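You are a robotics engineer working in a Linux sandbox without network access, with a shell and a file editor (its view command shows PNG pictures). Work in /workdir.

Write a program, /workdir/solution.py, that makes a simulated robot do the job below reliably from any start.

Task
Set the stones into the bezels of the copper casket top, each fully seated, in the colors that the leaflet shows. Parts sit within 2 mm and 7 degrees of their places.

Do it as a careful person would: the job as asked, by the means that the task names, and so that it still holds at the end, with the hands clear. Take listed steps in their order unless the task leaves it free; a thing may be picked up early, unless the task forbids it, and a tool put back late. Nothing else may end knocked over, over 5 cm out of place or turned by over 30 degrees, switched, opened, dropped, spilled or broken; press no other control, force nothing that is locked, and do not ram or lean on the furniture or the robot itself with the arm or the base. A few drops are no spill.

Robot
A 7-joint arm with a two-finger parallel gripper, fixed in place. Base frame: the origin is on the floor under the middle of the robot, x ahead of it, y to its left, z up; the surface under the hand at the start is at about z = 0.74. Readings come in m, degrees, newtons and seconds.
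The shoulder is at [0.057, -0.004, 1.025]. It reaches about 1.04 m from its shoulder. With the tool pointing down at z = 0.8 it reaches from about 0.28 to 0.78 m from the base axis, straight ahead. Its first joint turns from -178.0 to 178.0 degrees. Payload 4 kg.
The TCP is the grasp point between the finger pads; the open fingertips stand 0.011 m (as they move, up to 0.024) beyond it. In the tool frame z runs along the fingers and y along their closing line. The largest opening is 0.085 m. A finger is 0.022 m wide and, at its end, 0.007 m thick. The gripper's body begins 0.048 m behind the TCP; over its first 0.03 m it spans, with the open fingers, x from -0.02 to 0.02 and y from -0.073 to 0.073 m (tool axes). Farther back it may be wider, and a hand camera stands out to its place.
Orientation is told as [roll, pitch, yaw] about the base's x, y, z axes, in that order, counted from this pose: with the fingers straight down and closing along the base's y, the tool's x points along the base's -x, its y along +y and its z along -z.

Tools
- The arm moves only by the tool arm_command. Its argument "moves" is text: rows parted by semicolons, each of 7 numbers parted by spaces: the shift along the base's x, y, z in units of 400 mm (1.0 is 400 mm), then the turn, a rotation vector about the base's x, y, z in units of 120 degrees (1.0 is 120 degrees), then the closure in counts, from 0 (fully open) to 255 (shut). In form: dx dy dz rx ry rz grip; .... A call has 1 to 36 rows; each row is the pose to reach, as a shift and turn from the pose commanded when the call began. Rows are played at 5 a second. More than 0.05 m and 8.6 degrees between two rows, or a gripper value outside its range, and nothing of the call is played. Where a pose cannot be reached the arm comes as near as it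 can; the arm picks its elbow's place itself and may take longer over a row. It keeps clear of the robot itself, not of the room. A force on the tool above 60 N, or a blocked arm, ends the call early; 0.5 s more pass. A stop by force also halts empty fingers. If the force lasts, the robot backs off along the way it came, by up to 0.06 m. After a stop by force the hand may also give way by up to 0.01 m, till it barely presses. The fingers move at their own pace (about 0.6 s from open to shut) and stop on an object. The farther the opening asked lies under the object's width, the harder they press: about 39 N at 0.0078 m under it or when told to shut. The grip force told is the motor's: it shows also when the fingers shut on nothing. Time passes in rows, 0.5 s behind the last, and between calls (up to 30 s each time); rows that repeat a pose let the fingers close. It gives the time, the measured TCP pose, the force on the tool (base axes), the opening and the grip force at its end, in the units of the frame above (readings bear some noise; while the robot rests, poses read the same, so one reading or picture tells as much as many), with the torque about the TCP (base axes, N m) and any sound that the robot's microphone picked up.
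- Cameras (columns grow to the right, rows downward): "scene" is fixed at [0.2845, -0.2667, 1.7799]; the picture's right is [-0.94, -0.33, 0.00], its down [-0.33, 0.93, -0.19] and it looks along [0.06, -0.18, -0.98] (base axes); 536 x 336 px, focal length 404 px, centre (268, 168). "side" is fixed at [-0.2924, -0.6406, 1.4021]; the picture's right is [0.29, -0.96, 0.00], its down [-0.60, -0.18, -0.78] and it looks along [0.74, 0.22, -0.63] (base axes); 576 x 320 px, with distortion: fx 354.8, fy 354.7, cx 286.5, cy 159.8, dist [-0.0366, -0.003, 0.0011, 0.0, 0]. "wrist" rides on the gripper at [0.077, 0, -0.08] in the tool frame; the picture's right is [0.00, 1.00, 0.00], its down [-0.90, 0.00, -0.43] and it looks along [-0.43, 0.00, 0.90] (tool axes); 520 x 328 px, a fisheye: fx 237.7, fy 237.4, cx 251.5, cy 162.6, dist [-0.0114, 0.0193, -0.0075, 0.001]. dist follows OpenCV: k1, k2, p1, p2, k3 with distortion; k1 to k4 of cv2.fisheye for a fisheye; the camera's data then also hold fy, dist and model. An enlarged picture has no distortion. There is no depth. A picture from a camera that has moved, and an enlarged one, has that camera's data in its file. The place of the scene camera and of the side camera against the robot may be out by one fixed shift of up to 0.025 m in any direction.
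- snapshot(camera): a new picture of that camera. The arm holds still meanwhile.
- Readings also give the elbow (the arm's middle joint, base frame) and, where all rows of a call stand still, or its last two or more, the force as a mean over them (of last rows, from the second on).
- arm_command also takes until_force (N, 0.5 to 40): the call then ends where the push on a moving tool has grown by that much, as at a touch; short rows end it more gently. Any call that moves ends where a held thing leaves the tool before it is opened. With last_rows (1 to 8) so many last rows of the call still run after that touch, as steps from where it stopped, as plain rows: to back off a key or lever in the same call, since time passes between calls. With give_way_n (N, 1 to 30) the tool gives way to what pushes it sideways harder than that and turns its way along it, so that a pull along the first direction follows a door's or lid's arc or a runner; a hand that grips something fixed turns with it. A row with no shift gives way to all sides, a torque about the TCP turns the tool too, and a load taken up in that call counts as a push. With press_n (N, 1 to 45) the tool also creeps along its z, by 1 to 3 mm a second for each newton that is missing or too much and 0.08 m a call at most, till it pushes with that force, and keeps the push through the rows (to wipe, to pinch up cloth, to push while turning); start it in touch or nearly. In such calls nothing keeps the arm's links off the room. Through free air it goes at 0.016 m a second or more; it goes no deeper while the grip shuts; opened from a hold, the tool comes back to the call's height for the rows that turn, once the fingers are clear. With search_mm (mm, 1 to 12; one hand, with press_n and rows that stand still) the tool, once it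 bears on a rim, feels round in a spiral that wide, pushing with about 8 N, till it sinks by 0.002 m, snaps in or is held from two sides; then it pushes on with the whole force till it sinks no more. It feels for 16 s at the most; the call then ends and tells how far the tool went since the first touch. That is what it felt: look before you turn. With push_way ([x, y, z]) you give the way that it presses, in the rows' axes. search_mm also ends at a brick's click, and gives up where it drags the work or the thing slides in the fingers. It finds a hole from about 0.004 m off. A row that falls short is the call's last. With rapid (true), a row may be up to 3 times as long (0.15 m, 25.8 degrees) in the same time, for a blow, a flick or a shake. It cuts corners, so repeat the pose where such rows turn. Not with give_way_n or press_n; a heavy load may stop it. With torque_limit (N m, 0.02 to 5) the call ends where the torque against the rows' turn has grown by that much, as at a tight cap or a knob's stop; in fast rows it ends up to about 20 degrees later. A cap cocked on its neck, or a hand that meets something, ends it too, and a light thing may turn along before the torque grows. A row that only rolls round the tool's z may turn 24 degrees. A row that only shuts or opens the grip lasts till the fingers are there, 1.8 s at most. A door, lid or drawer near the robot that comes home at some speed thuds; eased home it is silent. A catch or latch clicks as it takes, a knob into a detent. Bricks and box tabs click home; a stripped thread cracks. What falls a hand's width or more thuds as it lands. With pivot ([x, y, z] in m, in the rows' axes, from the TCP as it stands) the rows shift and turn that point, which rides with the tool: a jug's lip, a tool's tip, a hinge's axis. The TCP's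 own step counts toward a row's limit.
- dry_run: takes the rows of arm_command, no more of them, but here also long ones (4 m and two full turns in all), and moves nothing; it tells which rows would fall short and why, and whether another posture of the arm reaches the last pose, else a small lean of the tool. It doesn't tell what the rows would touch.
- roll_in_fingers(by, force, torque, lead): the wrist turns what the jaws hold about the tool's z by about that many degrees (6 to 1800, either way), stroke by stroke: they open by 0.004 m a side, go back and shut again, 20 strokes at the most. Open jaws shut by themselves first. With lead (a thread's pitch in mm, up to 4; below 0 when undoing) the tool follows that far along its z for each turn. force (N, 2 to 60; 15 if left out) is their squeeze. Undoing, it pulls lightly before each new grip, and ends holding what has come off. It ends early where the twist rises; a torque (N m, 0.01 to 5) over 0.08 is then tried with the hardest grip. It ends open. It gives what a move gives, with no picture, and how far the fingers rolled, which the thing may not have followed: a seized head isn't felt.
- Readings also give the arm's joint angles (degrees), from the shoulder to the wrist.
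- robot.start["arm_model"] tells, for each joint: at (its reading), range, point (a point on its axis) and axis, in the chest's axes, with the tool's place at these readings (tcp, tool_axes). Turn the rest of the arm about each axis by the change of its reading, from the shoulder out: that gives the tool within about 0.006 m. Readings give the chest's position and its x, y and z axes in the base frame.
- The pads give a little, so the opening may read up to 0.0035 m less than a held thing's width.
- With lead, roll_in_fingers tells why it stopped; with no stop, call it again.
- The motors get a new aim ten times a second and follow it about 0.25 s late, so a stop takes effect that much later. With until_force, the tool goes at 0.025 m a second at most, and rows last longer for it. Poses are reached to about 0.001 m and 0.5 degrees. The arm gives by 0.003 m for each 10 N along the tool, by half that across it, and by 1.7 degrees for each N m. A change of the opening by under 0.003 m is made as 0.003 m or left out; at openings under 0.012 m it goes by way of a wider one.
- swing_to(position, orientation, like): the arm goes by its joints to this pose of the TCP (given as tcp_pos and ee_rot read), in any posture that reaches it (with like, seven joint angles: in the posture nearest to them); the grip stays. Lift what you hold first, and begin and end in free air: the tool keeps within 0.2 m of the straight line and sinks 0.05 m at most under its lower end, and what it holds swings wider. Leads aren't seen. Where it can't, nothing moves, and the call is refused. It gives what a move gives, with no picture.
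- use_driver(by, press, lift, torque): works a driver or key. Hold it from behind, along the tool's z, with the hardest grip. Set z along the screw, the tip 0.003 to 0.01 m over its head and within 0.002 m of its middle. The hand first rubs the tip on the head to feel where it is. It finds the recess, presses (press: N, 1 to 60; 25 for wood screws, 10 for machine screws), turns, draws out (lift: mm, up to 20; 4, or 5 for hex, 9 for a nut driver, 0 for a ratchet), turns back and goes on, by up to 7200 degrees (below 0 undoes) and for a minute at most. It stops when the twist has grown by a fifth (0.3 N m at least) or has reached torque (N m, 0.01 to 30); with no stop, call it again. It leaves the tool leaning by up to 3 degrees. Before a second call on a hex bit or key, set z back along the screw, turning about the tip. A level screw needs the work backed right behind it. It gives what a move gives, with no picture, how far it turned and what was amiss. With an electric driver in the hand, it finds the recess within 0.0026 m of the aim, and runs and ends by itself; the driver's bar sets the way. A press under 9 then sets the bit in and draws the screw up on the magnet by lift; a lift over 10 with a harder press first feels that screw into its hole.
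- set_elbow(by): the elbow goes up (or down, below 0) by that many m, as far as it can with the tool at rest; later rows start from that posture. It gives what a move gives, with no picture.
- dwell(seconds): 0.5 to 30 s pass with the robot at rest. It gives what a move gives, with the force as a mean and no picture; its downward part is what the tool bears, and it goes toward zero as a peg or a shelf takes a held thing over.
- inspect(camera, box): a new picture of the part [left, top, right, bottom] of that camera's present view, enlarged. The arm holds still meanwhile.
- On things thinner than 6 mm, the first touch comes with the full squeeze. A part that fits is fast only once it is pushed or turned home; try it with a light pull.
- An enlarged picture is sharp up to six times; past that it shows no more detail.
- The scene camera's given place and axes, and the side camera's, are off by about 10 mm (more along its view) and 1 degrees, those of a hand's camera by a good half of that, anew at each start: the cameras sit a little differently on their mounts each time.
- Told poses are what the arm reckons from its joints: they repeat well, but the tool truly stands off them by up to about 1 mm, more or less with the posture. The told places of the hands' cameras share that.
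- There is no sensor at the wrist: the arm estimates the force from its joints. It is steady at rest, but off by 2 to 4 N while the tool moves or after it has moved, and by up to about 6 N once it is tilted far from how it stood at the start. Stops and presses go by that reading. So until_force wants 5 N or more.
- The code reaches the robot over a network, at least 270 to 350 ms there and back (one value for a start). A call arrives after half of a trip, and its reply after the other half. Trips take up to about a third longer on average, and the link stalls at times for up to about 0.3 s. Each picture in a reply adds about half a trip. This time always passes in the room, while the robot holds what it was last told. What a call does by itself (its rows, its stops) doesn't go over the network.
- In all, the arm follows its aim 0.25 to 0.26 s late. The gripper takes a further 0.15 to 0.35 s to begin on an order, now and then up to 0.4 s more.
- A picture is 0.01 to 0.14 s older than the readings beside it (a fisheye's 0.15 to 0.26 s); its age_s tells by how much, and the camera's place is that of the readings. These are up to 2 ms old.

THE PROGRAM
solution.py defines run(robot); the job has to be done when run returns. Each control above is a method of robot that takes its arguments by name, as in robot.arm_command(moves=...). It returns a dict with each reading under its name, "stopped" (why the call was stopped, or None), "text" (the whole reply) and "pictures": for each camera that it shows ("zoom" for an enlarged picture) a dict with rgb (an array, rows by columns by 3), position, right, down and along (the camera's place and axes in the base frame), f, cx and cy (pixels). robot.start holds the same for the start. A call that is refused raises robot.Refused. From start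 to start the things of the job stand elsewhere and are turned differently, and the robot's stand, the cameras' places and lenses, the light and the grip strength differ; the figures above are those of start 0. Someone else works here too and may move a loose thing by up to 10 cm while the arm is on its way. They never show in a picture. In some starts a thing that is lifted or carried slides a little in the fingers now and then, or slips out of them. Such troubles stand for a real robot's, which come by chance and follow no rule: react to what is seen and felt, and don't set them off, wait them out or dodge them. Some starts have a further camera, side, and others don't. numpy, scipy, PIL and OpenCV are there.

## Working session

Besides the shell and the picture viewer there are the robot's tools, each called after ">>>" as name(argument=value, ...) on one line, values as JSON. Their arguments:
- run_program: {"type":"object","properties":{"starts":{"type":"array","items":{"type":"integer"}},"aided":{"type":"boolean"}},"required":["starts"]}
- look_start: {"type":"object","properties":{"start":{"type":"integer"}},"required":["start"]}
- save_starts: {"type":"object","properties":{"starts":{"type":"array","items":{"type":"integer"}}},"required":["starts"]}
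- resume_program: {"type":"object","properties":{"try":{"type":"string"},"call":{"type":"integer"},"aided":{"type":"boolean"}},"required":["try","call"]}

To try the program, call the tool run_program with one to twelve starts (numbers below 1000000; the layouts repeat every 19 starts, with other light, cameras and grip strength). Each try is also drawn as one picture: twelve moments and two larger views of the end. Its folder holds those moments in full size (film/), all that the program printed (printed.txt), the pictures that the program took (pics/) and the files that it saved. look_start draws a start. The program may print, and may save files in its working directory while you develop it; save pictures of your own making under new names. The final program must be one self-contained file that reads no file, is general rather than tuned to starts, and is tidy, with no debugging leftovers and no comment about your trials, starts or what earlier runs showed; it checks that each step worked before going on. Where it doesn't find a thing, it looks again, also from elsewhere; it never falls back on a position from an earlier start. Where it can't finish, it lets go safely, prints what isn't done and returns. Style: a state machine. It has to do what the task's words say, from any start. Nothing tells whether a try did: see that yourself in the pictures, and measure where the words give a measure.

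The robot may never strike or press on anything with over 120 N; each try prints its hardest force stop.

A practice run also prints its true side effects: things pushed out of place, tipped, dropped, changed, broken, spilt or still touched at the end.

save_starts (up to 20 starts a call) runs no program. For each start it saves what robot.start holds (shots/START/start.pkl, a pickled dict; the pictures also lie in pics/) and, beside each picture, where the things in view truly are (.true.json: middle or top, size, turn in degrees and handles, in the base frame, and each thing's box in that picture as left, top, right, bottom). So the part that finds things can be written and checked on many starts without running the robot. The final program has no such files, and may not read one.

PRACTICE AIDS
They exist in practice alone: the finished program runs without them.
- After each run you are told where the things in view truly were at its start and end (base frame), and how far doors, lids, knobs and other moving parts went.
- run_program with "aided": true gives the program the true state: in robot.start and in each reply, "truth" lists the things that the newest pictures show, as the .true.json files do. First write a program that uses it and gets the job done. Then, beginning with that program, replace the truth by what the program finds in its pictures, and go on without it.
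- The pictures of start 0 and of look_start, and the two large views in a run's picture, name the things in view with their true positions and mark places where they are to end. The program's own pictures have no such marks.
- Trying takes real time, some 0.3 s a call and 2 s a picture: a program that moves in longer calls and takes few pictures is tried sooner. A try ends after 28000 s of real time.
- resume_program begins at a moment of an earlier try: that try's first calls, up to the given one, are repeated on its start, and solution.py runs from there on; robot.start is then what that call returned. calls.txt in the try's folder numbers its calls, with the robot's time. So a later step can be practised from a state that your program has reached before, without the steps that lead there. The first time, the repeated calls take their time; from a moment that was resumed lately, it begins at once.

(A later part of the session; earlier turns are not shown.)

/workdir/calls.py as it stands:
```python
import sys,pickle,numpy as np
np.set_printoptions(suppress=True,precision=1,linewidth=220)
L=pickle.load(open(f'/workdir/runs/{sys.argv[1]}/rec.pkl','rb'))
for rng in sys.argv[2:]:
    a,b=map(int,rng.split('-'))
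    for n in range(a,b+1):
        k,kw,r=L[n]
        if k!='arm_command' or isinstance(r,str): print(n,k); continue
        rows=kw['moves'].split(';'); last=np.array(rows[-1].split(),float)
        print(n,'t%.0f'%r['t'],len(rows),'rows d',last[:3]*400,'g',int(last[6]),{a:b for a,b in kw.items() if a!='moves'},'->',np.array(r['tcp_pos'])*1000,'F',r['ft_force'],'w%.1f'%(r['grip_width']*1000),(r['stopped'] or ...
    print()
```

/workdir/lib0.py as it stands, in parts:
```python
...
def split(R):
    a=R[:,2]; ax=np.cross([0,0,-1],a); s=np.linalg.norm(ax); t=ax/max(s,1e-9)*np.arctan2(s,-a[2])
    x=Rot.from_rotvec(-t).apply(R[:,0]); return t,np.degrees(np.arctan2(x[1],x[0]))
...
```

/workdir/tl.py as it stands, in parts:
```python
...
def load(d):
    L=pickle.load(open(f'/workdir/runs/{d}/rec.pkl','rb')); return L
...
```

>>> run_program(starts=[22,23,27,24,25,26,28,29,30,34,39,76], aided=true)

```text
start 22: the program ran to its end; ended at 704 s after 418 calls; force stops 0; side effects: none; picture: runs/018_start22/film.png
truly, at the start (base frame, m): copper casket top middle [0.421, -0.487, 0.753], turned -135.0 degrees; yellow round cabochon middle [0.547, -0.337, 0.753], turned 100.0 degrees; purple teardrop cabochon middle [0.666, -0.369, 0.757], turned -104.0 degrees; purple teardrop cabochon middle [0.328, -0.642, 0.757], turned -127.0 degrees; purple teardrop cabochon middle [0.493, -0.221, 0.748], turned -175.0 degrees; purple teardrop cabochon middle [0.236, -0.625, 0.757], turned 129.0 degrees; purple teardrop cabochon middle [0.144, -0.517, 0.748], turned -114.0 degrees; green leaf cabochon middle [0.123, -0.716, 0.754], turned 11.0 degrees; green leaf cabochon middle [0.559, -0.093, 0.748], turned -17.0 degrees; green leaf cabochon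 middle [0.642, -0.214, 0.757], turned -21.0 degrees; green leaf cabochon middle [0.23, -0.718, 0.757], turned 180.0 degrees; red square cabochon middle [0.754, -0.32, 0.757], turned -49.0 degrees; blue square cabochon middle [0.52, -0.128, 0.748], turned -163.0 degrees; red square cabochon middle [0.191, -0.758, 0.757], turned -111.0 degrees; blue square cabochon middle [0.603, -0.29, 0.757], turned 173.0 degrees; black square cabochon middle [0.256, -0.595, 0.757], turned -26.0 degrees
truly, at the end (base frame, m): copper casket top middle [0.421, -0.487, 0.753], turned -135.0 degrees; yellow round cabochon middle [0.422, -0.488, 0.769], turned 144.0 degrees; purple teardrop cabochon middle [0.379, -0.482, 0.769], turned 171.0 degrees; purple teardrop cabochon middle [0.453, -0.52, 0.769], turned -45.0 degrees; purple teardrop cabochon middle [0.461, -0.469, 0.769], turned 27.0 degrees; purple teardrop cabochon middle [0.415, -0.445, 0.769], turned 99.0 degrees; purple teardrop cabochon middle [0.401, -0.527, 0.769], turned -118.0 degrees; green leaf cabochon middle [0.339, -0.537, 0.769], turned 21.0 degrees; green leaf cabochon middle [0.471, -0.406, 0.769], turned -109.0 degrees; green leaf cabochon middle [0.373, -0.571, 0.769], turned -111.0 degrees; green leaf cabochon middle [0.505, -0.44, 0.769], turned -160.0 degrees; red square cabochon middle [0.306, -0.511, 0.769], turned -135.0 degrees; blue square cabochon middle [0.399, -0.604, 0.769], turned -135.0 degrees; red square cabochon middle [0.445, -0.373, 0.769], turned -46.0 degrees; blue square cabochon middle [0.538, -0.467, 0.769], turned -136.0 degrees; black square cabochon middle [0.256, -0.595, 0.757], turned -26.0 degrees

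start 23: the program ran to its end; ended at 699 s after 407 calls; force stops 0; side effects: none; picture: runs/018_start23/film.png
truly, at the start (base frame, m): copper casket top middle [0.482, -0.396, 0.753], turned -135.0 degrees; yellow round cabochon middle [0.691, -0.195, 0.757], turned -111.0 degrees; purple teardrop cabochon middle [0.752, -0.137, 0.757], turned -106.0 degrees; purple teardrop cabochon middle [0.342, -0.59, 0.757], turned 41.0 degrees; purple teardrop cabochon middle [0.543, -0.037, 0.748], turned -14.0 degrees; purple teardrop cabochon middle [0.312, -0.705, 0.757], turned -30.0 degrees; purple teardrop cabochon middle [0.163, -0.462, 0.748], turned 26.0 degrees; green leaf cabochon middle [0.198, -0.414, 0.748], turned -158.0 degrees; green leaf cabochon middle [0.51, -0.138, 0.748], turned 39.0 degrees; green leaf cabochon middle [0.803, -0.238, 0.757], turned -118.0 degrees; green leaf cabochon middle [0.267, -0.675, 0.757], turned 138.0 degrees; red square cabochon middle [0.77, -0.197, 0.757], turned -56.0 degrees; blue square cabochon middle [0.629, -0.168, 0.757], turned -148.0 degrees; red square cabochon middle [0.403, -0.53, 0.749], turned 69.0 degrees; blue square cabochon middle [0.701, -0.349, 0.757], turned -86.0 degrees; cabochon board middle [0.71, -0.221, 0.744], turned -133.0 degrees
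truly, at the end (base frame, m): copper casket top middle [0.482, -0.397, 0.753], turned -135.0 degrees; yellow round cabochon middle [0.483, -0.397, 0.769], turned 177.0 degrees; purple teardrop cabochon middle [0.522, -0.377, 0.769], turned 26.0 degrees; purple teardrop cabochon middle [0.439, -0.391, 0.769], turned 170.0 degrees; purple teardrop cabochon middle [0.515, -0.429, 0.769], turned -43.0 degrees; purple teardrop cabochon middle [0.464, -0.437, 0.769], turned -117.0 degrees; purple teardrop cabochon middle [0.476, -0.354, 0.769], turned 99.0 degrees; green leaf cabochon middle [0.566, -0.349, 0.769], turned 21.0 degrees; green leaf cabochon middle [0.435, -0.481, 0.769], turned -111.0 degrees; green leaf cabochon middle [0.532, -0.315, 0.769], turned 71.0 degrees; green leaf cabochon middle [0.401, -0.447, 0.769], turned -159.0 degrees; red square cabochon middle [0.505, -0.282, 0.769], turned -135.0 degrees; blue square cabochon middle [0.599, -0.375, 0.769], turned 135.0 degrees; red square cabochon middle [0.367, -0.421, 0.769], turned -135.0 degrees; blue square cabochon middle [0.461, -0.514, 0.769], turned -135.0 degrees; black square cabochon middle [0.319, -0.523, 0.757], turned -23.0 degrees

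start 27: the program ran to its end; ended at 824 s after 446 calls; force stops 0; side effects: none; picture: runs/018_start27/film.png
truly, at the start (base frame, m): copper casket top middle [0.43, -0.397, 0.753], turned 140.0 degrees; yellow round cabochon middle [0.704, -0.317, 0.757], turned 74.0 degrees; purple teardrop cabochon middle [0.582, -0.226, 0.757], turned -18.0 degrees; purple teardrop cabochon middle [0.202, -0.66, 0.757], turned 122.0 degrees; purple teardrop cabochon middle [0.557, -0.177, 0.757], turned 20.0 degrees; purple teardrop cabochon middle [0.231, -0.614, 0.757], turned 41.0 degrees; purple teardrop cabochon middle [0.124, -0.428, 0.748], turned -162.0 degrees; green leaf cabochon middle [0.116, -0.549, 0.748], turned -54.0 degrees; green leaf cabochon middle [0.372, -0.103, 0.748], turned 88.0 degrees; green leaf cabochon middle [0.658, -0.232, 0.757], turned -40.0 degrees; green leaf cabochon middle [0.306, -0.518, 0.756], turned -118.0 degrees; red square cabochon middle [0.534, -0.307, 0.749], turned -143.0 degrees; blue square cabochon middle [0.512, -0.059, 0.748], turned 33.0 degrees; red square cabochon middle [0.313, -0.653, 0.757], turned 92.0 degrees; blue square cabochon middle [0.592, -0.364, 0.748], turned -128.0 degrees
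truly, at the end (base frame, m): copper casket top middle [0.43, -0.397, 0.753], turned 140.0 degrees; yellow round cabochon middle [0.429, -0.398, 0.769], turned 35.0 degrees; purple teardrop cabochon middle [0.453, -0.436, 0.769], turned -57.0 degrees; purple teardrop cabochon middle [0.401, -0.432, 0.769], turned -131.0 degrees; purple teardrop cabochon middle [0.472, -0.388, 0.769], turned 14.0 degrees; purple teardrop cabochon middle [0.388, -0.382, 0.769], turned 159.0 degrees; purple teardrop cabochon middle [0.432, -0.354, 0.769], turned 87.0 degrees; green leaf cabochon middle [0.342, -0.358, 0.769], turned -15.0 degrees; green leaf cabochon middle [0.516, -0.44, 0.769], turned -15.0 degrees; green leaf cabochon middle [0.373, -0.32, 0.769], turned -65.0 degrees; green leaf cabochon middle [0.485, -0.477, 0.769], turned -64.0 degrees; red square cabochon middle [0.396, -0.285, 0.769], turned 140.0 degrees; blue square cabochon middle [0.461, -0.512, 0.769], turned -130.0 degrees; red square cabochon middle [0.547, -0.411, 0.769], turned 141.0 degrees; blue square cabochon middle [0.311, -0.386, 0.769], turned 50.0 degrees; black square cabochon middle [0.248, -0.523, 0.757], turned -23.0 degrees

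start 24: the program ran to its end; ended at 816 s after 456 calls; force stops 0; side effects: none; picture: runs/018_start24/film.png
truly, at the start (base frame, m): copper casket top middle [0.436, -0.422, 0.753], turned -135.0 degrees; yellow round cabochon middle [0.668, -0.24, 0.757], turned -22.0 degrees; purple teardrop cabochon middle [0.527, -0.281, 0.757], turned 16.0 degrees; purple teardrop cabochon middle [0.324, -0.665, 0.757], turned 168.0 degrees; purple teardrop cabochon middle [0.381, -0.114, 0.748], turned 15.0 degrees; purple teardrop cabochon middle [0.238, -0.655, 0.757], turned -177.0 degrees; purple teardrop cabochon middle [0.075, -0.55, 0.748], turned 37.0 degrees; green leaf cabochon middle [0.206, -0.565, 0.757], turned 156.0 degrees; green leaf cabochon middle [0.559, -0.152, 0.755], turned -80.0 degrees; green leaf cabochon middle [0.608, -0.214, 0.757], turned -92.0 degrees; green leaf cabochon middle [0.311, -0.5, 0.749], turned -57.0 degrees; red square cabochon middle [0.732, -0.209, 0.757], turned -19.0 degrees; blue square cabochon middle [0.473, -0.112, 0.748], turned 12.0 degrees; red square cabochon middle [0.155, -0.698, 0.749], turned 138.0 degrees; blue square cabochon middle [0.68, -0.312, 0.757], turned 106.0 degrees; black square cabochon middle [0.248, -0.523, 0.757], turned -23.0 degrees
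truly, at the end (base frame, m): copper casket top middle [0.436, -0.422, 0.753], turned -135.0 degrees; yellow round cabochon middle [0.437, -0.423, 0.769], turned -133.0 degrees; purple teardrop cabochon middle [0.468, -0.454, 0.769], turned -45.0 degrees; purple teardrop cabochon middle [0.43, -0.38, 0.769], turned 100.0 degrees; purple teardrop cabochon middle [0.417, -0.462, 0.769], turned -118.0 degrees; purple teardrop cabochon middle [0.394, -0.416, 0.769], turned 171.0 degrees; purple teardrop cabochon middle [0.477, -0.403, 0.769], turned 28.0 degrees; green leaf cabochon middle [0.52, -0.374, 0.769], turned -160.0 degrees; green leaf cabochon middle [0.486, -0.34, 0.769], turned 70.0 degrees; green leaf cabochon middle [0.388, -0.506, 0.769], turned -110.0 degrees; green leaf cabochon middle [0.355, -0.472, 0.769], turned 21.0 degrees; red square cabochon middle [0.321, -0.446, 0.769], turned -45.0 degrees; blue square cabochon middle [0.414, -0.539, 0.769], turned -45.0 degrees; red square cabochon middle [0.46, -0.307, 0.769], turned -135.0 degrees; blue square cabochon middle [0.553, -0.401, 0.769], turned 45.0 degrees; black square cabochon middle [0.248, -0.523, 0.757], turned -23.0 degrees

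start 25: the program ran to its end; ended at 587 s after 342 calls; force stops 0; side effects: none; picture: runs/018_start25/film.png
truly, at the start (base frame, m): copper casket top middle [0.377, -0.427, 0.753], turned -132.0 degrees; yellow round cabochon middle [0.63, -0.357, 0.757], turned 61.0 degrees; purple teardrop cabochon middle [0.616, -0.207, 0.757], turned -162.0 degrees; purple teardrop cabochon middle [0.294, -0.72, 0.757], turned 91.0 degrees; purple teardrop cabochon middle [0.513, -0.132, 0.748], turned 17.0 degrees; purple teardrop cabochon middle [0.23, -0.69, 0.757], turned -48.0 degrees; purple teardrop cabochon middle [0.165, -0.574, 0.757], turned 63.0 degrees; green leaf cabochon middle [-0.02, -0.505, 0.748], turned -162.0 degrees; green leaf cabochon middle [0.44, -0.052, 0.748], turned -30.0 degrees; green leaf cabochon middle [0.563, -0.324, 0.757], turned -50.0 degrees; green leaf cabochon middle [0.277, -0.586, 0.757], turned 115.0 degrees; red square cabochon middle [0.711, -0.213, 0.749], turned -137.0 degrees; blue square cabochon middle [0.473, -0.214, 0.748], turned -29.0 degrees; red square cabochon middle [0.268, -0.67, 0.757], turned -177.0 degrees; blue square cabochon middle [0.52, -0.271, 0.757], turned 18.0 degrees; black square cabochon middle [0.213, -0.558, 0.757], turned -23.0 degrees
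truly, at the end (base frame, m): copper casket top middle [0.377, -0.427, 0.753], turned -132.0 degrees; yellow round cabochon middle [0.378, -0.428, 0.769], turned 84.0 degrees; purple teardrop cabochon middle [0.416, -0.406, 0.769], turned 31.0 degrees; purple teardrop cabochon middle [0.334, -0.424, 0.769], turned 175.0 degrees; purple teardrop cabochon middle [0.411, -0.457, 0.769], turned -41.0 degrees; purple teardrop cabochon middle [0.36, -0.468, 0.769], turned -113.0 degrees; purple teardrop cabochon middle [0.368, -0.384, 0.769], turned 102.0 degrees; green leaf cabochon middle [0.298, -0.481, 0.769], turned 23.0 degrees; green leaf cabochon middle [0.458, -0.374, 0.769], turned 24.0 degrees; green leaf cabochon middle [0.333, -0.513, 0.769], turned -106.0 degrees; green leaf cabochon middle [0.421, -0.343, 0.769], turned 73.0 degrees; red square cabochon middle [0.264, -0.457, 0.769], turned -42.0 degrees; blue square cabochon middle [0.492, -0.399, 0.769], turned -42.0 degrees; red square cabochon middle [0.393, -0.311, 0.769], turned -42.0 degrees; blue square cabochon middle [0.362, -0.545, 0.769], turned -42.0 degrees; black square cabochon middle [0.213, -0.558, 0.757], turned -23.0 degrees

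start 26: the program ran to its end; ended at 618 s after 341 calls; force stops 0; side effects: none; picture: runs/018_start26/film.png
truly, at the start (base frame, m): copper casket top middle [0.611, -0.155, 0.753], turned -91.0 degrees; yellow round cabochon middle [0.66, 0.214, 0.757], turned 38.0 degrees; purple teardrop cabochon middle [0.724, 0.177, 0.757], turned -102.0 degrees; purple teardrop cabochon middle [0.607, -0.484, 0.757], turned 164.0 degrees; purple teardrop cabochon middle [0.471, 0.156, 0.748], turned -96.0 degrees; purple teardrop cabochon middle [0.662, -0.488, 0.757], turned -104.0 degrees; purple teardrop cabochon middle [0.364, -0.439, 0.748], turned -78.0 degrees; green leaf cabochon middle [0.457, -0.485, 0.748], turned 75.0 degrees; green leaf cabochon middle [0.488, 0.04, 0.748], turned 24.0 degrees; green leaf cabochon middle [0.573, 0.074, 0.757], turned 169.0 degrees; green leaf cabochon middle [0.631, -0.417, 0.757], turned -6.0 degrees; red square cabochon middle [0.614, 0.231, 0.757], turned -36.0 degrees; blue square cabochon middle [0.389, 0.101, 0.748], turned 68.0 degrees; red square cabochon middle [0.555, -0.509, 0.757], turned -43.0 degrees; blue square cabochon middle [0.643, 0.088, 0.757], turned 30.0 degrees; cabochon board middle [0.617, 0.13, 0.744], turned -90.0 degrees
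truly, at the end (base frame, m): copper casket top middle [0.611, -0.155, 0.753], turned -91.0 degrees; yellow round cabochon middle [0.612, -0.154, 0.769], turned 98.0 degrees; purple teardrop cabochon middle [0.627, -0.113, 0.769], turned 71.0 degrees; purple teardrop cabochon middle [0.577, -0.128, 0.769], turned 143.0 degrees; purple teardrop cabochon middle [0.576, -0.18, 0.769], turned -145.0 degrees; purple teardrop cabochon middle [0.656, -0.155, 0.769], turned 1.0 degrees; purple teardrop cabochon middle [0.625, -0.197, 0.769], turned -73.0 degrees; green leaf cabochon middle [0.587, -0.247, 0.769], turned -115.0 degrees; green leaf cabochon middle [0.638, -0.062, 0.769], turned 65.0 degrees; green leaf cabochon middle [0.634, -0.248, 0.769], turned 115.0 degrees; green leaf cabochon middle [0.59, -0.061, 0.769], turned -65.0 degrees; red square cabochon middle [0.545, -0.252, 0.769], turned -92.0 degrees; blue square cabochon middle [0.677, -0.254, 0.769], turned 89.0 degrees; red square cabochon middle [0.548, -0.055, 0.769], turned -1.0 degrees; blue square cabochon middle [0.68, -0.058, 0.769], turned 89.0 degrees; black square cabochon middle [0.545, -0.344, 0.757], turned 22.0 degrees

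start 28: the program ran to its end; ended at 680 s after 403 calls; force stops 0; side effects: none; picture: runs/018_start28/film.png
truly, at the start (base frame, m): copper casket top middle [0.589, -0.083, 0.753], turned -89.0 degrees; yellow round cabochon middle [0.668, 0.284, 0.757], turned 179.0 degrees; purple teardrop cabochon middle [0.612, 0.265, 0.757], turned 134.0 degrees; purple teardrop cabochon middle [0.718, -0.339, 0.757], turned 141.0 degrees; purple teardrop cabochon middle [0.426, 0.111, 0.748], turned -140.0 degrees; purple teardrop cabochon middle [0.58, -0.267, 0.757], turned -95.0 degrees; purple teardrop cabochon middle [0.334, -0.455, 0.748], turned 101.0 degrees; green leaf cabochon middle [0.39, -0.34, 0.748], turned -162.0 degrees; green leaf cabochon middle [0.548, 0.082, 0.757], turned 27.0 degrees; green leaf cabochon middle [0.63, 0.193, 0.757], turned 132.0 degrees; green leaf cabochon middle [0.629, -0.266, 0.757], turned 152.0 degrees; red square cabochon middle [0.564, 0.131, 0.757], turned -167.0 degrees; blue square cabochon middle [0.532, 0.17, 0.757], turned 140.0 degrees; red square cabochon middle [0.656, -0.428, 0.757], turned -98.0 degrees; blue square cabochon middle [0.586, 0.224, 0.757], turned 0.0 degrees; cabochon board middle [0.617, 0.18, 0.744], turned -90.0 degrees
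truly, at the end (base frame, m): copper casket top middle [0.589, -0.083, 0.753], turned -89.0 degrees; yellow round cabochon middle [0.59, -0.083, 0.769], turned -178.0 degrees; purple teardrop cabochon middle [0.605, -0.125, 0.769], turned -71.0 degrees; purple teardrop cabochon middle [0.554, -0.058, 0.769], turned 145.0 degrees; purple teardrop cabochon middle [0.556, -0.11, 0.769], turned -142.0 degrees; purple teardrop cabochon middle [0.634, -0.082, 0.769], turned 2.0 degrees; purple teardrop cabochon middle [0.603, -0.041, 0.769], turned 72.0 degrees; green leaf cabochon middle [0.568, -0.177, 0.769], turned -113.0 degrees; green leaf cabochon middle [0.616, -0.176, 0.769], turned -64.0 degrees; green leaf cabochon middle [0.613, 0.01, 0.769], turned -113.0 degrees; green leaf cabochon middle [0.565, 0.009, 0.769], turned 116.0 degrees; red square cabochon middle [0.527, -0.183, 0.769], turned -179.0 degrees; blue square cabochon middle [0.655, 0.016, 0.769], turned 91.0 degrees; red square cabochon middle [0.523, 0.013, 0.769], turned -89.0 degrees; blue square cabochon middle [0.659, -0.18, 0.769], turned 1.0 degrees; black square cabochon middle [0.543, -0.276, 0.757], turned 18.0 degrees

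start 29: the program ran to its end; ended at 639 s after 381 calls; force stops 0; side effects: none; picture: runs/018_start29/film.png
truly, at the start (base frame, m): copper casket top middle [0.397, -0.451, 0.753], turned 40.0 degrees; yellow round cabochon middle [0.556, -0.367, 0.757], turned -4.0 degrees; purple teardrop cabochon middle [0.701, -0.239, 0.757], turned -39.0 degrees; purple teardrop cabochon middle [0.213, -0.841, 0.748], turned 127.0 degrees; purple teardrop cabochon middle [0.572, -0.101, 0.748], turned 63.0 degrees; purple teardrop cabochon middle [0.304, -0.765, 0.757], turned 94.0 degrees; purple teardrop cabochon middle [0.21, -0.508, 0.748], turned 149.0 degrees; green leaf cabochon middle [0.144, -0.494, 0.748], turned 109.0 degrees; green leaf cabochon middle [0.473, -0.168, 0.748], turned -129.0 degrees; green leaf cabochon middle [0.662, -0.403, 0.757], turned 168.0 degrees; green leaf cabochon middle [0.287, -0.697, 0.757], turned -38.0 degrees; red square cabochon middle [0.582, -0.29, 0.757], turned 75.0 degrees; blue square cabochon middle [0.589, -0.156, 0.748], turned 18.0 degrees; red square cabochon middle [0.176, -0.685, 0.757], turned -171.0 degrees; blue square cabochon middle [0.661, -0.271, 0.757], turned -13.0 degrees; black square cabochon middle [0.248, -0.593, 0.757], turned -23.0 degrees
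truly, at the end (base frame, m): copper casket top middle [0.398, -0.451, 0.753], turned 40.0 degrees; yellow round cabochon middle [0.397, -0.451, 0.769], turned -54.0 degrees; purple teardrop cabochon middle [0.4, -0.495, 0.769], turned -86.0 degrees; purple teardrop cabochon middle [0.44, -0.462, 0.769], turned -14.0 degrees; purple teardrop cabochon middle [0.356, -0.467, 0.769], turned -157.0 degrees; purple teardrop cabochon middle [0.42, -0.413, 0.769], turned 58.0 degrees; purple teardrop cabochon middle [0.369, -0.417, 0.769], turned 130.0 degrees; green leaf cabochon middle [0.341, -0.529, 0.769], turned 66.0 degrees; green leaf cabochon middle [0.453, -0.373, 0.769], turned -114.0 degrees; green leaf cabochon middle [0.31, -0.492, 0.769], turned -165.0 degrees; green leaf cabochon middle [0.484, -0.41, 0.769], turned 15.0 degrees; red square cabochon middle [0.515, -0.439, 0.769], turned 40.0 degrees; blue square cabochon middle [0.28, -0.462, 0.769], turned -50.0 degrees; red square cabochon middle [0.364, -0.564, 0.769], turned -140.0 degrees; blue square cabochon middle [0.43, -0.337, 0.769], turned 39.0 degrees; black square cabochon middle [0.248, -0.593, 0.757], turned -23.0 degrees

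start 30: the program ran to its end; ended at 524 s after 303 calls; force stops 0; side effects: none; picture: runs/018_start30/film.png
truly, at the start (base frame, m): copper casket top middle [0.605, -0.149, 0.753], turned -87.0 degrees; yellow round cabochon middle [0.695, 0.053, 0.757], turned 98.0 degrees; purple teardrop cabochon middle [0.71, 0.186, 0.757], turned -39.0 degrees; purple teardrop cabochon middle [0.627, -0.355, 0.757], turned 85.0 degrees; purple teardrop cabochon middle [0.534, 0.215, 0.757], turned -26.0 degrees; purple teardrop cabochon middle [0.662, -0.427, 0.757], turned 84.0 degrees; purple teardrop cabochon middle [0.445, -0.481, 0.748], turned -132.0 degrees; green leaf cabochon middle [0.524, -0.408, 0.757], turned 23.0 degrees; green leaf cabochon middle [0.446, 0.037, 0.748], turned 112.0 degrees; green leaf cabochon middle [0.606, 0.169, 0.757], turned -129.0 degrees; green leaf cabochon middle [0.715, -0.392, 0.757], turned 2.0 degrees; red square cabochon middle [0.665, 0.141, 0.757], turned 14.0 degrees; blue square cabochon middle [0.449, 0.24, 0.748], turned 96.0 degrees; red square cabochon middle [0.612, -0.398, 0.757], turned 114.0 degrees; blue square cabochon middle [0.601, 0.085, 0.757], turned -96.0 degrees; black square cabochon middle [0.545, -0.344, 0.757], turned 22.0 degrees
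truly, at the end (base frame, m): copper casket top middle [0.606, -0.149, 0.753], turned -87.0 degrees; yellow round cabochon middle [0.607, -0.149, 0.769], turned 9.0 degrees; purple teardrop cabochon middle [0.623, -0.19, 0.769], turned -69.0 degrees; purple teardrop cabochon middle [0.57, -0.124, 0.769], turned 147.0 degrees; purple teardrop cabochon middle [0.618, -0.106, 0.769], turned 75.0 degrees; purple teardrop cabochon middle [0.573, -0.176, 0.769], turned -140.0 degrees; purple teardrop cabochon middle [0.651, -0.146, 0.769], turned 4.0 degrees; green leaf cabochon middle [0.636, -0.24, 0.769], turned -61.0 degrees; green leaf cabochon middle [0.626, -0.054, 0.769], turned -112.0 degrees; green leaf cabochon middle [0.588, -0.243, 0.769], turned -111.0 degrees; green leaf cabochon middle [0.578, -0.057, 0.769], turned -63.0 degrees; red square cabochon middle [0.547, -0.25, 0.769], turned -86.0 degrees; blue square cabochon middle [0.678, -0.242, 0.769], turned 3.0 degrees; red square cabochon middle [0.536, -0.054, 0.769], turned 93.0 degrees; blue square cabochon middle [0.668, -0.047, 0.769], turned -87.0 degrees; black square cabochon middle [0.545, -0.344, 0.757], turned 22.0 degrees

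start 34: the program ran to its end; ended at 520 s after 305 calls; force stops 0; side effects: none; picture: runs/018_start34/film.png
truly, at the start (base frame, m): copper casket top middle [0.438, -0.438, 0.753], turned -130.0 degrees; yellow round cabochon middle [0.66, -0.289, 0.757], turned 114.0 degrees; purple teardrop cabochon middle [0.66, -0.199, 0.757], turned 124.0 degrees; purple teardrop cabochon middle [0.288, -0.629, 0.757], turned -126.0 degrees; purple teardrop cabochon middle [0.522, -0.219, 0.757], turned -149.0 degrees; purple teardrop cabochon middle [0.238, -0.728, 0.757], turned 83.0 degrees; purple teardrop cabochon middle [0.111, -0.491, 0.748], turned -92.0 degrees; green leaf cabochon middle [0.189, -0.423, 0.748], turned 177.0 degrees; green leaf cabochon middle [0.424, -0.11, 0.748], turned -136.0 degrees; green leaf cabochon middle [0.601, -0.276, 0.757], turned -142.0 degrees; green leaf cabochon middle [0.175, -0.68, 0.757], turned -49.0 degrees; red square cabochon middle [0.701, -0.315, 0.757], turned 62.0 degrees; blue square cabochon middle [0.63, -0.141, 0.757], turned -59.0 degrees; red square cabochon middle [0.194, -0.644, 0.757], turned -133.0 degrees; blue square cabochon middle [0.547, -0.292, 0.757], turned -95.0 degrees; black square cabochon middle [0.248, -0.523, 0.757], turned -23.0 degrees
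truly, at the end (base frame, m): copper casket top middle [0.438, -0.438, 0.753], turned -130.0 degrees; yellow round cabochon middle [0.439, -0.439, 0.769], turned 75.0 degrees; purple teardrop cabochon middle [0.396, -0.436, 0.769], turned 176.0 degrees; purple teardrop cabochon middle [0.473, -0.467, 0.769], turned -39.0 degrees; purple teardrop cabochon middle [0.428, -0.396, 0.769], turned 106.0 degrees; purple teardrop cabochon middle [0.476, -0.415, 0.769], turned 33.0 degrees; purple teardrop cabochon middle [0.423, -0.48, 0.769], turned -112.0 degrees; green leaf cabochon middle [0.48, -0.352, 0.769], turned 74.0 degrees; green leaf cabochon middle [0.517, -0.382, 0.769], turned -154.0 degrees; green leaf cabochon middle [0.399, -0.526, 0.769], turned 76.0 degrees; green leaf cabochon middle [0.361, -0.496, 0.769], turned -155.0 degrees; red square cabochon middle [0.326, -0.473, 0.769], turned 50.0 degrees; blue square cabochon middle [0.428, -0.556, 0.769], turned -39.0 degrees; red square cabochon middle [0.451, -0.321, 0.769], turned -39.0 degrees; blue square cabochon middle [0.553, -0.405, 0.769], turned -130.0 degrees; black square cabochon middle [0.248, -0.523, 0.757], turned -23.0 degrees

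start 39: the program ran to its end; ended at 537 s after 315 calls; force stops 0; side effects: none; picture: runs/018_start39/film.png
truly, at the start (base frame, m): copper casket top middle [0.314, -0.496, 0.753], turned -48.0 degrees; yellow round cabochon middle [0.551, -0.331, 0.757], turned -113.0 degrees; purple teardrop cabochon middle [0.574, -0.259, 0.757], turned -93.0 degrees; purple teardrop cabochon middle [0.2, -0.664, 0.757], turned -49.0 degrees; purple teardrop cabochon middle [0.343, -0.193, 0.748], turned -128.0 degrees; purple teardrop cabochon middle [0.169, -0.776, 0.757], turned -87.0 degrees; purple teardrop cabochon middle [0.05, -0.539, 0.748], turned -143.0 degrees; green leaf cabochon middle [0.033, -0.685, 0.757], turned -68.0 degrees; green leaf cabochon middle [0.423, -0.315, 0.757], turned -144.0 degrees; green leaf cabochon middle [0.632, -0.347, 0.757], turned 97.0 degrees; green leaf cabochon middle [0.086, -0.785, 0.757], turned -44.0 degrees; red square cabochon middle [0.585, -0.402, 0.757], turned -112.0 degrees; blue square cabochon middle [0.312, -0.264, 0.748], turned -109.0 degrees; red square cabochon middle [0.215, -0.758, 0.757], turned 168.0 degrees; blue square cabochon middle [0.477, -0.365, 0.757], turned 45.0 degrees; black square cabochon middle [0.149, -0.614, 0.757], turned -23.0 degrees
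truly, at the end (base frame, m): copper casket top middle [0.314, -0.496, 0.753], turned -48.0 degrees; yellow round cabochon middle [0.315, -0.495, 0.769], turned -164.0 degrees; purple teardrop cabochon middle [0.272, -0.5, 0.769], turned -175.0 degrees; purple teardrop cabochon middle [0.353, -0.518, 0.769], turned -30.0 degrees; purple teardrop cabochon middle [0.297, -0.455, 0.769], turned 114.0 degrees; purple teardrop cabochon middle [0.348, -0.466, 0.769], turned 42.0 degrees; purple teardrop cabochon middle [0.306, -0.538, 0.769], turned -102.0 degrees; green leaf cabochon middle [0.359, -0.581, 0.769], turned -73.0 degrees; green leaf cabochon middle [0.271, -0.41, 0.769], turned 108.0 degrees; green leaf cabochon middle [0.235, -0.442, 0.769], turned 157.0 degrees; green leaf cabochon middle [0.395, -0.549, 0.769], turned 156.0 degrees; red square cabochon middle [0.2, -0.467, 0.769], turned -138.0 degrees; blue square cabochon middle [0.299, -0.379, 0.769], turned -138.0 degrees; red square cabochon middle [0.331, -0.613, 0.769], turned 132.0 degrees; blue square cabochon middle [0.43, -0.525, 0.769], turned 42.0 degrees; black square cabochon middle [0.149, -0.614, 0.757], turned -23.0 degrees

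start 76: the program ran to its end; ended at 661 s after 391 calls; force stops 0; side effects: none; picture: runs/018_start76/film.png
truly, at the start (base frame, m): copper casket top middle [0.391, -0.376, 0.753], turned -129.0 degrees; yellow round cabochon middle [0.611, -0.411, 0.748], turned 165.0 degrees; purple teardrop cabochon middle [0.734, -0.193, 0.757], turned 122.0 degrees; purple teardrop cabochon middle [0.336, -0.671, 0.757], turned 161.0 degrees; purple teardrop cabochon middle [0.433, -0.136, 0.748], turned 119.0 degrees; purple teardrop cabochon middle [0.24, -0.766, 0.754], turned -176.0 degrees; purple teardrop cabochon middle [0.122, -0.648, 0.755], turned -137.0 degrees; green leaf cabochon middle [0.17, -0.585, 0.757], turned 51.0 degrees; green leaf cabochon middle [0.568, -0.19, 0.757], turned 5.0 degrees; green leaf cabochon middle [0.68, -0.299, 0.757], turned -81.0 degrees; green leaf cabochon middle [0.175, -0.684, 0.757], turned -37.0 degrees; red square cabochon middle [0.634, -0.244, 0.757], turned 120.0 degrees; blue square cabochon middle [0.504, -0.054, 0.748], turned -153.0 degrees; red square cabochon middle [0.342, -0.567, 0.757], turned 66.0 degrees; blue square cabochon middle [0.699, -0.25, 0.757], turned -6.0 degrees; black square cabochon middle [0.248, -0.523, 0.757], turned -23.0 degrees
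truly, at the end (base frame, m): copper casket top middle [0.391, -0.376, 0.753], turned -129.0 degrees; yellow round cabochon middle [0.393, -0.377, 0.769], turned 113.0 degrees; purple teardrop cabochon middle [0.43, -0.352, 0.769], turned 33.0 degrees; purple teardrop cabochon middle [0.349, -0.374, 0.769], turned 177.0 degrees; purple teardrop cabochon middle [0.381, -0.334, 0.769], turned 105.0 degrees; purple teardrop cabochon middle [0.377, -0.417, 0.769], turned -112.0 degrees; purple teardrop cabochon middle [0.427, -0.404, 0.769], turned -38.0 degrees; green leaf cabochon middle [0.352, -0.464, 0.769], turned 76.0 degrees; green leaf cabochon middle [0.433, -0.289, 0.769], turned -104.0 degrees; green leaf cabochon middle [0.316, -0.434, 0.769], turned 27.0 degrees; green leaf cabochon middle [0.47, -0.32, 0.769], turned 27.0 degrees; red square cabochon middle [0.28, -0.412, 0.769], turned 140.0 degrees; blue square cabochon middle [0.506, -0.342, 0.769], turned 141.0 degrees; red square cabochon middle [0.403, -0.259, 0.769], turned 140.0 degrees; blue square cabochon middle [0.382, -0.495, 0.769], turned -40.0 degrees; black square cabochon middle [0.248, -0.523, 0.757], turned -23.0 degrees
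```

```bash
cd /workdir; python3 an.py 018 | grep -vE "aim>insert.*tilt [0-3]\].*adj[23]\.|^cpu|inspect>None" | grep -vE "look>plan tilt (8[5-9]|9[0-5]).*tilt 90\]" | cut -c1-165
```

```text
== 018_start22
33 60 look>plan tilt 39 yaw -10.0 [ 547. -336.3 753.6] T[yel d[0. 0.7 0.6] yaw 100 tilt 36] 1 fits, best lead ('0.73', '0.68') yellow
37 60 plan>approach c12.7 w24 firm 1 pick -16,3/77 -> PUT 22,-0/86 tilt 0 drop 1.1 
89 152 plan>approach c13.8 w34 firm 1 pick -0,-0/-66 -> PUT -0,0/-6 tilt 0 drop 1.1 
119 208 look>plan tilt 175 yaw -174.4 [ 492.8 -220. 749.3] T[pur d[-0.2 1. 1.3] yaw -175 tilt 180] 1 fits, best lead ('0.63', '2.04') purple
123 208 plan>approach c25.6 w20 firm 1 pick 30,-5/34 -> PUT -60,0/5 tilt 90 drop 1.1 
137 238 look>survey 
140 250 survey>choose --bbggggppprr boards 2 spots 182 
191 314 plan>approach c17.2 w17 firm 1 pick -0,0/-93 -> PUT -0,-50/59 tilt 40 drop 6.3 
243 410 plan>approach c4.0 w18 firm 1 pick -15,0/69 -> bezel7 -15,0/57 tilt 0 drop 21.1 
275 473 look>plan tilt 23 yaw 10.5 [ 123.7 -716.3 754.2] T[gre d[ 0.7 -0.3 0.2] yaw 11 tilt 24] 1 fits, best lead ('0.95', '1.15') green
281 473 plan>approach c17.3 w21 firm 0 pick 8,-0/113 -> PUT 30,-0/83 tilt 6 drop 1.1 
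321 545 approach>grasp tilt 0 yaw 68.7 [ 191.8 -757.5 757.7] T[red d[0.8 0.5 0.7] yaw -111 tilt 0] adj2.08
359 604 plan>approach c14.0 w18 firm 1 pick -23,0/-24 -> PUT -22,0/-44 tilt 0 drop 1.1 
se max 0.59 adj max 3.27 left -0.6..0.1
== 018_start23
 STOP stopped in row 5: the held thing left the tool; the commanded pose is now the measured one []
65 111 carry EXC Slipped()
66 113 after_slip>survey 
67 128 survey>choose --bbggggppppprr boards 2 spots 176 
223 378 plan>approach c15.0 w40 firm 1 pick -22,0/-10 -> PUT -22,0/-63 tilt 0 drop 1.1 
268 464 insert>put_down err [ 0.5 -0.9 17.1] F [-1.0, 1.8, -1.4] se1.73
295 509 release>choose filled True T[blu d[0.4 0.6 0.6] yaw -135 tilt 0] se0.92
302 514 plan>approach c17.9 w18 firm 1 pick 9,1/125 -> PUT -60,0/-1 tilt 23 drop 3.1 
303 523 approach>grasp tilt 91 yaw -82.4 [ 403.7 -529.7 749. ] T[red d[0.7 0.3 0. ] yaw 69 tilt 90] adj2.81
 STOP stopped in row 5: the held thing left the tool; the commanded pose is now the measured one []
368 639 carry EXC Slipped()
370 640 after_slip>survey 
371 653 survey>choose --r boards 2 spots 212 
se max 0.92 adj max 2.56 left -0.6..0.9
== 018_start24
107 192 approach>survey 
109 207 survey>choose --bbggggpprr boards 2 spots 221 
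189 343 look>plan tilt 147 yaw 98.9 [ 559.6 -154.3 752.4] T[gre d[ 0.6 -2.3 -2.6] yaw -80 tilt 28] 4 fits, best lead ('1.15', '0.89') green
196 343 plan>approach c26.4 w18 firm 1 pick 21,-13/-45 -> PUT -38,0/-0 tilt 90 drop 1.1 
197 352 approach>grasp tilt 148 yaw 98.1 [ 558.7 -154.3 752.6] T[gre d[-0.3 -2.3 -2.4] yaw -80 tilt 28] adj2.45
215 377 plan>approach c17.2 w17 firm 1 pick -0,-2/85 -> PUT 0,-50/-24 tilt 40 drop 6.3 
240 430 insert>release err [0.2 0.4 1.1] F [-1.1, 0.1, 1.1] 
245 455 survey>choose --bbgrr boards 2 spots 241 
259 462 look>plan tilt 136 yaw 123.1 [ 310.5 -500.5 751.2] T[gre d[-0.5 -0.5 2.2] yaw -57 tilt 134] 1 fits, best lead ('0.67', '1.47') green
263 462 plan>approach c28.1 w40 firm 1 pick 7,6/97 -> PUT -37,0/4 tilt 92 drop 5.5 
282 497 plan>approach c17.0 w17 firm 1 pick 0,-1/-86 -> PUT 0,-50/9 tilt 40 drop 6.3 
309 557 insert>put_down err [-0.8 0.4 16.7] F [-0.4, -0.8, -0.6] se1.49
334 602 release>choose filled True T[gre d[-1.6 -0.7 1.1] yaw 21 tilt 0] se0.98
337 615 look>plan tilt 135 yaw 136.9 [ 154.4 -698.7 749.7] T[red d[-0.6 -0.7 0.7] yaw 138 tilt 134] 4 fits, best lead ('0.96', '0.74') red
344 615 plan>approach c23.5 w18 firm 1 pick -8,1/-51 -> PUT -53,0/7 tilt 90 drop 1.6 
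345 622 approach>grasp tilt 135 yaw 137.7 [ 155. -697.3 749.7] T[red d[-0. 0.7 0.7] yaw 138 tilt 134] adj2.39
363 651 plan>approach c16.1 w18 firm 1 pick 9,-3/6 -> PUT -60,0/-103 tilt 23 drop 1.0 
se max 0.98 adj max 3.50 left -0.7..1.1
== 018_start25
64 110 release>choose filled True T[pur d[-0.3 -0.5 0.9] yaw 102 tilt 0] se0.93
107 174 plan>approach c4.4 w20 firm 1 pick 0,0/28 -> bezel5 -0,0/-57 tilt 0 drop 21.1 
 STOP stopped in row 5: the held thing left the tool; the commanded pose is now the measured one []
132 215 carry EXC Slipped()
133 217 after_slip>survey 
134 229 survey>choose --bbggggprr boards 2 spots 205 
228 381 release>choose filled True T[gre d[-1. -0.3 0.9] yaw 23 tilt 0] se1.02
246 414 insert>release err [-0.3 -0.2 1.6] F [-0.8, 2.1, -1.8] se0.67
293 484 plan>approach c15.9 w18 firm 1 pick 22,0/83 -> PUT -60,-0/7 tilt 8 drop 1.2 
se max 1.02 adj max 2.90 left -0.4..1.6
== 018_start26
59 116 grasp>choose w 27.9 f 0 
69 122 plan>approach c14.8 w20 firm 1 pick -38,-0/-64 -> PUT -38,0/-74 tilt 0 drop 1.1 
105 185 plan>approach c16.6 w34 firm 1 pick -15,0/-63 -> PUT -15,0/-2 tilt 0 drop 1.1 
257 468 release>choose filled True T[gre d[0. 0.3 1.2] yaw -115 tilt 0] se0.88
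se max 0.88 adj max 3.26 left -0.6..-0.1
== 018_start27
115 219 release>choose filled True T[pur d[0.5 0.4 0.3] yaw 14 tilt 0] se0.82
135 256 look>plan tilt 33 yaw 63.1 [ 306.1 -516.8 756. ] T[gre d[0.1 1.2 0. ] yaw -118 tilt 27] 1 fits, best lead ('1.01', '1.36') green
139 256 plan>approach c12.8 w18 firm 1 pick -2,6/-66 -> PUT 30,0/23 tilt 0 drop 1.1 
168 316 release>choose filled True T[gre d[-0.8 0.4 0.3] yaw -64 tilt 0] se0.97
202 381 insert>put_down err [ 2.9 0.8 18.8] F [0.9, 0.8, 0.2] se1.75
247 466 look>plan tilt 135 yaw -146.1 [ 533.5 -307. 748.5] T[red d[-0.5 0. -0.5] yaw -143 tilt 134] 1 fits, best lead ('1.76', '1.03') red
251 466 plan>approach c18.4 w18 firm 1 pick 38,-2/69 -> PUT -60,0/1 tilt 38 drop 1.2 
285 544 look>plan tilt 180 yaw 52.1 [ 590.8 -364.3 748.7] T[blu d[-1.2 -0.3 0.7] yaw -128 tilt 180] 4 fits, best lead ('0.42', '1.37') blue
292 544 plan>approach c23.5 w18 firm 1 pick 30,-0/-92 -> PUT -60,0/1 tilt 90 drop 1.1 
311 582 plan>approach c16.3 w18 firm 1 pick -0,2/-1 -> PUT -60,0/4 tilt 30 drop 1.2 
 STOP stopped in row 12: the held thing left the tool; the commanded pose is now the measured one []
317 597 put_down EXC Slipped()
319 599 after_slip>survey 
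320 612 survey>choose --bbr boards 2 spots 207 
346 641 aim>put_down d[-0.5 -0.5 -0.4] yaw 140 tilt 1] dheld [0. 0. 0.] [0. 0. 0.] casket [ 428.5 -398.4] 140.2 out0.24 adj1.25 adj0.30
 STOP stopped in row 22: the held thing left the tool; the commanded pose is now the measured one []
347 646 put_down EXC Slipped()
348 648 after_slip>survey 
349 661 survey>choose --bbr boards 2 spots 202 
380 701 plan>approach c14.6 w18 firm 1 pick -60,1/1 -> PUT 26,0/-77 tilt 4 drop 1.6 
411 760 release>choose filled True T[blu d[-1.3 -1.1 0.3] yaw 50 tilt 0] NOTRACK se1.06
430 795 release>choose filled True T[blu d[-1.1 -1.3 0.3] yaw -130 tilt 0] NOTRACK se1.37
433 805 press>choose 
se max 1.37 adj max 1.37 left -0.5..0.1
== 018_start28
60 102 plan>approach c13.8 w34 firm 1 pick -0,0/22 -> PUT -0,0/-1 tilt 0 drop 1.1 
 STOP stopped in row 19: the held thing left the tool; the commanded pose is now the measured one []
83 146 carry EXC Slipped()
84 147 after_slip>survey 
85 162 survey>choose --bbggggppppprr boards 2 spots 213 
95 177 look>plan tilt 18 yaw 32.9 [ 564.7 -151.1 772.1] T[pur d[-0.3 -0.1 0.1] yaw 34 tilt 21] 7 fits, best lead ('0.99', '0.64') purple
104 177 plan>approach c13.9 w20 firm 1 pick 4,18/47 -> PUT 8,0/-70 tilt 0 drop 1.1 
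 STOP stopped in row 29: the held thing left the tool; the commanded pose is now the measured one []
180 309 carry EXC Slipped()
181 311 after_slip>survey 
182 324 survey>choose --bbggggpprr boards 2 spots 224 
216 370 grasp>choose w 27.9 f 0 
221 370 choose>look purple [ 334. -453. 749.] r0.53 setbacks 1 
221 372 look>survey 
223 385 survey>choose --bbggggprr boards 2 spots 225 
315 536 release>choose filled True T[gre d[-0.2 0. 0.9] yaw -113 tilt 0] se0.99
se max 0.99 adj max 3.12 left -0.5..0.4
== 018_start29
78 123 plan>approach c4.1 w20 firm 1 pick -15,-0/-13 -> bezel5 -15,0/-74 tilt 0 drop 21.1 
113 189 look>plan tilt 160 yaw 124.4 [ 212.5 -843. 748.6] T[pur d[-0.5 -2. 0.6] yaw 127 tilt 180] 4 fits, best lead ('1.49', '0.82') purple
119 189 plan>approach c37.4 w23 firm 0 pick -37,0/20 -> PUT -30,0/1 tilt 157 drop 1.1 
133 217 look>plan tilt 174 yaw 99.7 [ 54.8 -585.6 748.9] T[pur d[ 0.8 -0.6 0.9] yaw 99 tilt 180] 1 fits, best lead ('0.77', '2.00') purple
137 217 plan>approach c24.8 w20 firm 1 pick -60,-6/7 -> PUT 30,0/10 tilt 90 drop 1.1 
156 248 plan>approach c17.0 w17 firm 1 pick -0,-2/-70 -> PUT -0,50/-111 tilt 40 drop 6.3 
198 329 aim>put_down d[5. 2.1 1.1] yaw -161 tilt 1] dheld [0. 0. 0.] [0. 0. 0.] casket [ 396.7 -451.1] 40.1 out3.96 adj1.14 adj0.73
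se max 0.71 adj max 3.57 left -0.9..0.1
== 018_start30
145 261 approach>survey 
147 275 survey>choose --bbggggrr boards 2 spots 209 
223 390 release>choose filled True T[gre d[ 0.4 -0.1 1.2] yaw -111 tilt 0] se0.90
266 458 approach>grasp tilt 0 yaw 13.3 [664.9 140.6 757.9] T[red d[-0.1 -0.4 0.9] yaw 14 tilt 0] adj2.19
se max 0.90 adj max 2.84 left -0.8..0.2
== 018_start34
60 103 insert>release err [ 0.2 -0. 1.9] F [2.0, 1.5, 0.3] se0.45
131 218 aim>put_down d[-3.4 -3.2 1.4] yaw 30 tilt 5] dheld [0. 0. 0.] [0. 0. 0.] casket [ 439.3 -439.3] -129.9 out3.78 adj1.25 adj0.80
se max 0.62 adj max 3.37 left -0.7..1.9
== 018_start39
94 152 plan>approach c4.0 w20 firm 1 pick -15,0/-5 -> bezel1 -15,0/100 tilt 0 drop 21.1 
184 308 plan>approach c12.9 w18 firm 1 pick -22,0/36 -> PUT -22,-0/57 tilt 0 drop 1.1 
230 399 release>choose filled True T[gre d[0.3 0.2 0.7] yaw 157 tilt 0] se0.86
283 487 release>choose filled True T[red d[-1.2 -0.8 0.7] yaw -138 tilt 0] NOTRACK se1.04
294 505 approach>grasp tilt 0 yaw 78.2 [ 215.4 -758.3 757.4] T[red d[ 0.4 -0.3 0.4] yaw 168 tilt 0] adj2.12
se max 1.04 adj max 1.48 left -0.8..0.3
== 018_start76
49 83 look>plan tilt 177 yaw 70.7 [ 610.5 -410.9 749.2] T[yel d[-0.5 0.1 1.2] yaw 165 tilt 180] 1 fits, best lead ('0.57', '1.92') yellow
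54 83 plan>approach c23.1 w24 firm 1 pick -60,3/80 -> PUT 30,0/89 tilt 90 drop 1.1 
73 113 plan>approach c13.4 w24 firm 1 pick 27,3/-89 -> PUT -60,-0/4 tilt 8 drop 2.4 
141 241 look>plan tilt 27 yaw -138.1 [ 122.3 -646.8 755.1] T[pur d[0.3 1.2 0.1] yaw -137 tilt 27] 1 fits, best lead ('0.97', '0.99') purple
145 241 plan>approach c12.5 w20 firm 1 pick 5,-0/-53 -> PUT -22,-0/-70 tilt 0 drop 1.1 
194 339 look>plan tilt 30 yaw -177.2 [ 239.4 -765.6 755.4] T[pur d[0.4 0.4 1.4] yaw -177 tilt 29] 4 fits, best lead ('0.39', '0.91') purple
202 339 plan>approach c20.9 w26 firm 0 pick -38,-0/-59 -> PUT -60,-0/-68 tilt 7 drop 1.6 
307 522 release>choose filled True T[gre d[-0.6 0.6 1.2] yaw 27 tilt 0] se0.94
se max 0.94 adj max 2.84 left -0.6..-0.0
```

```bash
cd /workdir && cat > forces.py <<'E'
import pickle,sys,glob,numpy as np
for d in sorted(glob.glob(f'runs/{sys.argv[1]}*/rec.pkl')):
    L=pickle.load(open(d,'rb')); out=[]
    for n,r in enumerate(L):
        if r[0] in('arm_command','swing_to') and isinstance(r[2],dict):
            F=np.linalg.norm(r[2]['ft_force']); st=r[2].get('stopped') or ''
            if F>9 or ('out of reach' in r[2]['text']) or (st and 'as much as was asked' not in st and 'left the tool' not in st): out.append((n,round(F,1),st[:30],'reach' if 'out of reach' in r[2]['text'] else ''))
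    T0={};T1={}
    for r in L:
        if isinstance(r[2],dict):
            for t in r[2].get('truth',[]):
                if t['name'].split()[0] in('black','white','copper'): T0.setdefault(t['name'],t); T1[t['name']]=t
    mv=['%s %.0fmm %.0fdeg'%(k[:5],1000*np.linalg.norm(np.subtract(T0[k]['centre'],T1[k]['centre'])),abs((T0[k]['yaw']-T1[k]['yaw']+180)%360-180)) for k in T0 if np.linalg.norm(np.subtract(T0[k]['centre'],T1[k]['centre']))>0.0016 or abs((T0[k]['yaw']-T1[k]['yaw']+180)%360-180)>1.5]
    print(d.split('/')[1],out,mv)
E
python3 forces.py 018; awk '$1>=48 && $1<=70' runs/018_start26/log.txt | cut -c1-170;  python3 calls.py 018_start26 56-63 | cut -c1-170
```

```text
018_start22 [(115, np.float64(10.5), '', ''), (166, np.float64(10.2), '', ''), (235, np.float64(9.5), '', ''), (387, np.float64(10.0), '', '')] []
018_start23 [(107, np.float64(10.6), '', ''), (331, np.float64(11.3), '', '')] []
018_start24 [(149, np.float64(9.9), '', '')] []
018_start25 [] []
018_start26 [(97, np.float64(9.3), '', ''), (187, np.float64(10.0), '', ''), (204, np.float64(9.9), '', ''), (293, np.float64(10.1), '', '')] []
018_start27 [(167, np.float64(10.3), '', ''), (372, np.float64(10.4), '', ''), (429, np.float64(9.2), '', '')] []
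018_start28 [(205, np.float64(10.2), '', ''), (263, np.float64(10.6), '', ''), (374, np.float64(9.3), '', ''), (391, np.float64(9.2), '', '')] []
018_start29 [(52, np.float64(9.8), '', ''), (236, np.float64(9.4), '', ''), (367, np.float64(9.3), '', '')] []
018_start30 [(46, np.float64(11.4), '', ''), (82, np.float64(12.7), '', ''), (99, np.float64(11.7), '', ''), (117, np.float64(12.5), '', ''), (188, np.float64(11.1), '', ''), (274, np.float64(11.7), '', '')] []
018_start34 [] []
018_start39 [(263, np.float64(9.2), '', '')] []
018_start76 [] []
49 97 release>choose filled True T[yel d[0.3 0.4 1.2] yaw 98 tilt 0] se0.06
52 97 choose>look purple [ 607. -483.  758.] r0.73 setbacks 0 
52 104 look>plan tilt 0 yaw 164.7 [ 608.5 -482.3  758.1] T[pur d[1.5 1.7 1.1] yaw 164 tilt 0] fit(0.44,1.82)
56 104 plan>approach c2.3 w20 firm 1 pick -8,-0/26 -> bezel3 -7,0/-23 tilt 0 drop 21.1 
57 108 approach>grasp tilt 0 yaw 165.0 [ 607.9 -482.5  758.1] T[pur d[0.9 1.5 1.1] yaw 164 tilt 0] adj0.48
59 116 grasp>choose w 27.9 f 0 
64 116 choose>look purple [ 663. -488.  758.] r0.78 setbacks 0 
64 122 look>plan tilt 0 yaw -103.2 [ 663.3 -486.3  758.1] T[pur d[1.3 1.7 1.1] yaw -104 tilt 0] fit(0.58,1.78)
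69 122 plan>approach c14.8 w20 firm 1 pick -38,-0/-64 -> PUT -38,0/-74 tilt 0 drop 1.1 
70 128 approach>grasp tilt 0 yaw -103.4 [ 663.5 -486.4  758. ] T[pur d[1.5 1.6 1. ] yaw -104 tilt 0] adj0.37
56 dry_run
57 t108 8 rows d [106.2 -20.7  24.7] g 171 {} -> [ 594.7 -479.5  816.4] F [-1.1, -1.3, -0.2] w28.4 
58 inspect
59 t110 1 rows d [  0.9   0.2 -10.4] g 171 {} -> [ 596.1 -479.4  806.6] F [-0.2, -1.6, 0.1] w28.4 
60 t112 6 rows d [  2.7  -0.7 -25.4] g 171 {'until_force': 7.0} -> [ 599.  -480.2  780.4] F [-1.2, -0.5, 2.9] w28.4 
61 t113 2 rows d [0. 0. 0.] g 255 {} -> [ 598.9 -480.2  780.6] F [-1.2, -0.5, 3.0] w0.0 
62 t115 2 rows d [0. 0. 0.] g 171 {} -> [ 598.9 -480.2  780.6] F [-1.3, -0.6, 2.9] w27.9 
63 t116 3 rows d [-4.5  1.2 34.7] g 171 {} -> [ 594.  -478.3  815.3] F [-2.4, 0.1, -0.5] w27.9 
```

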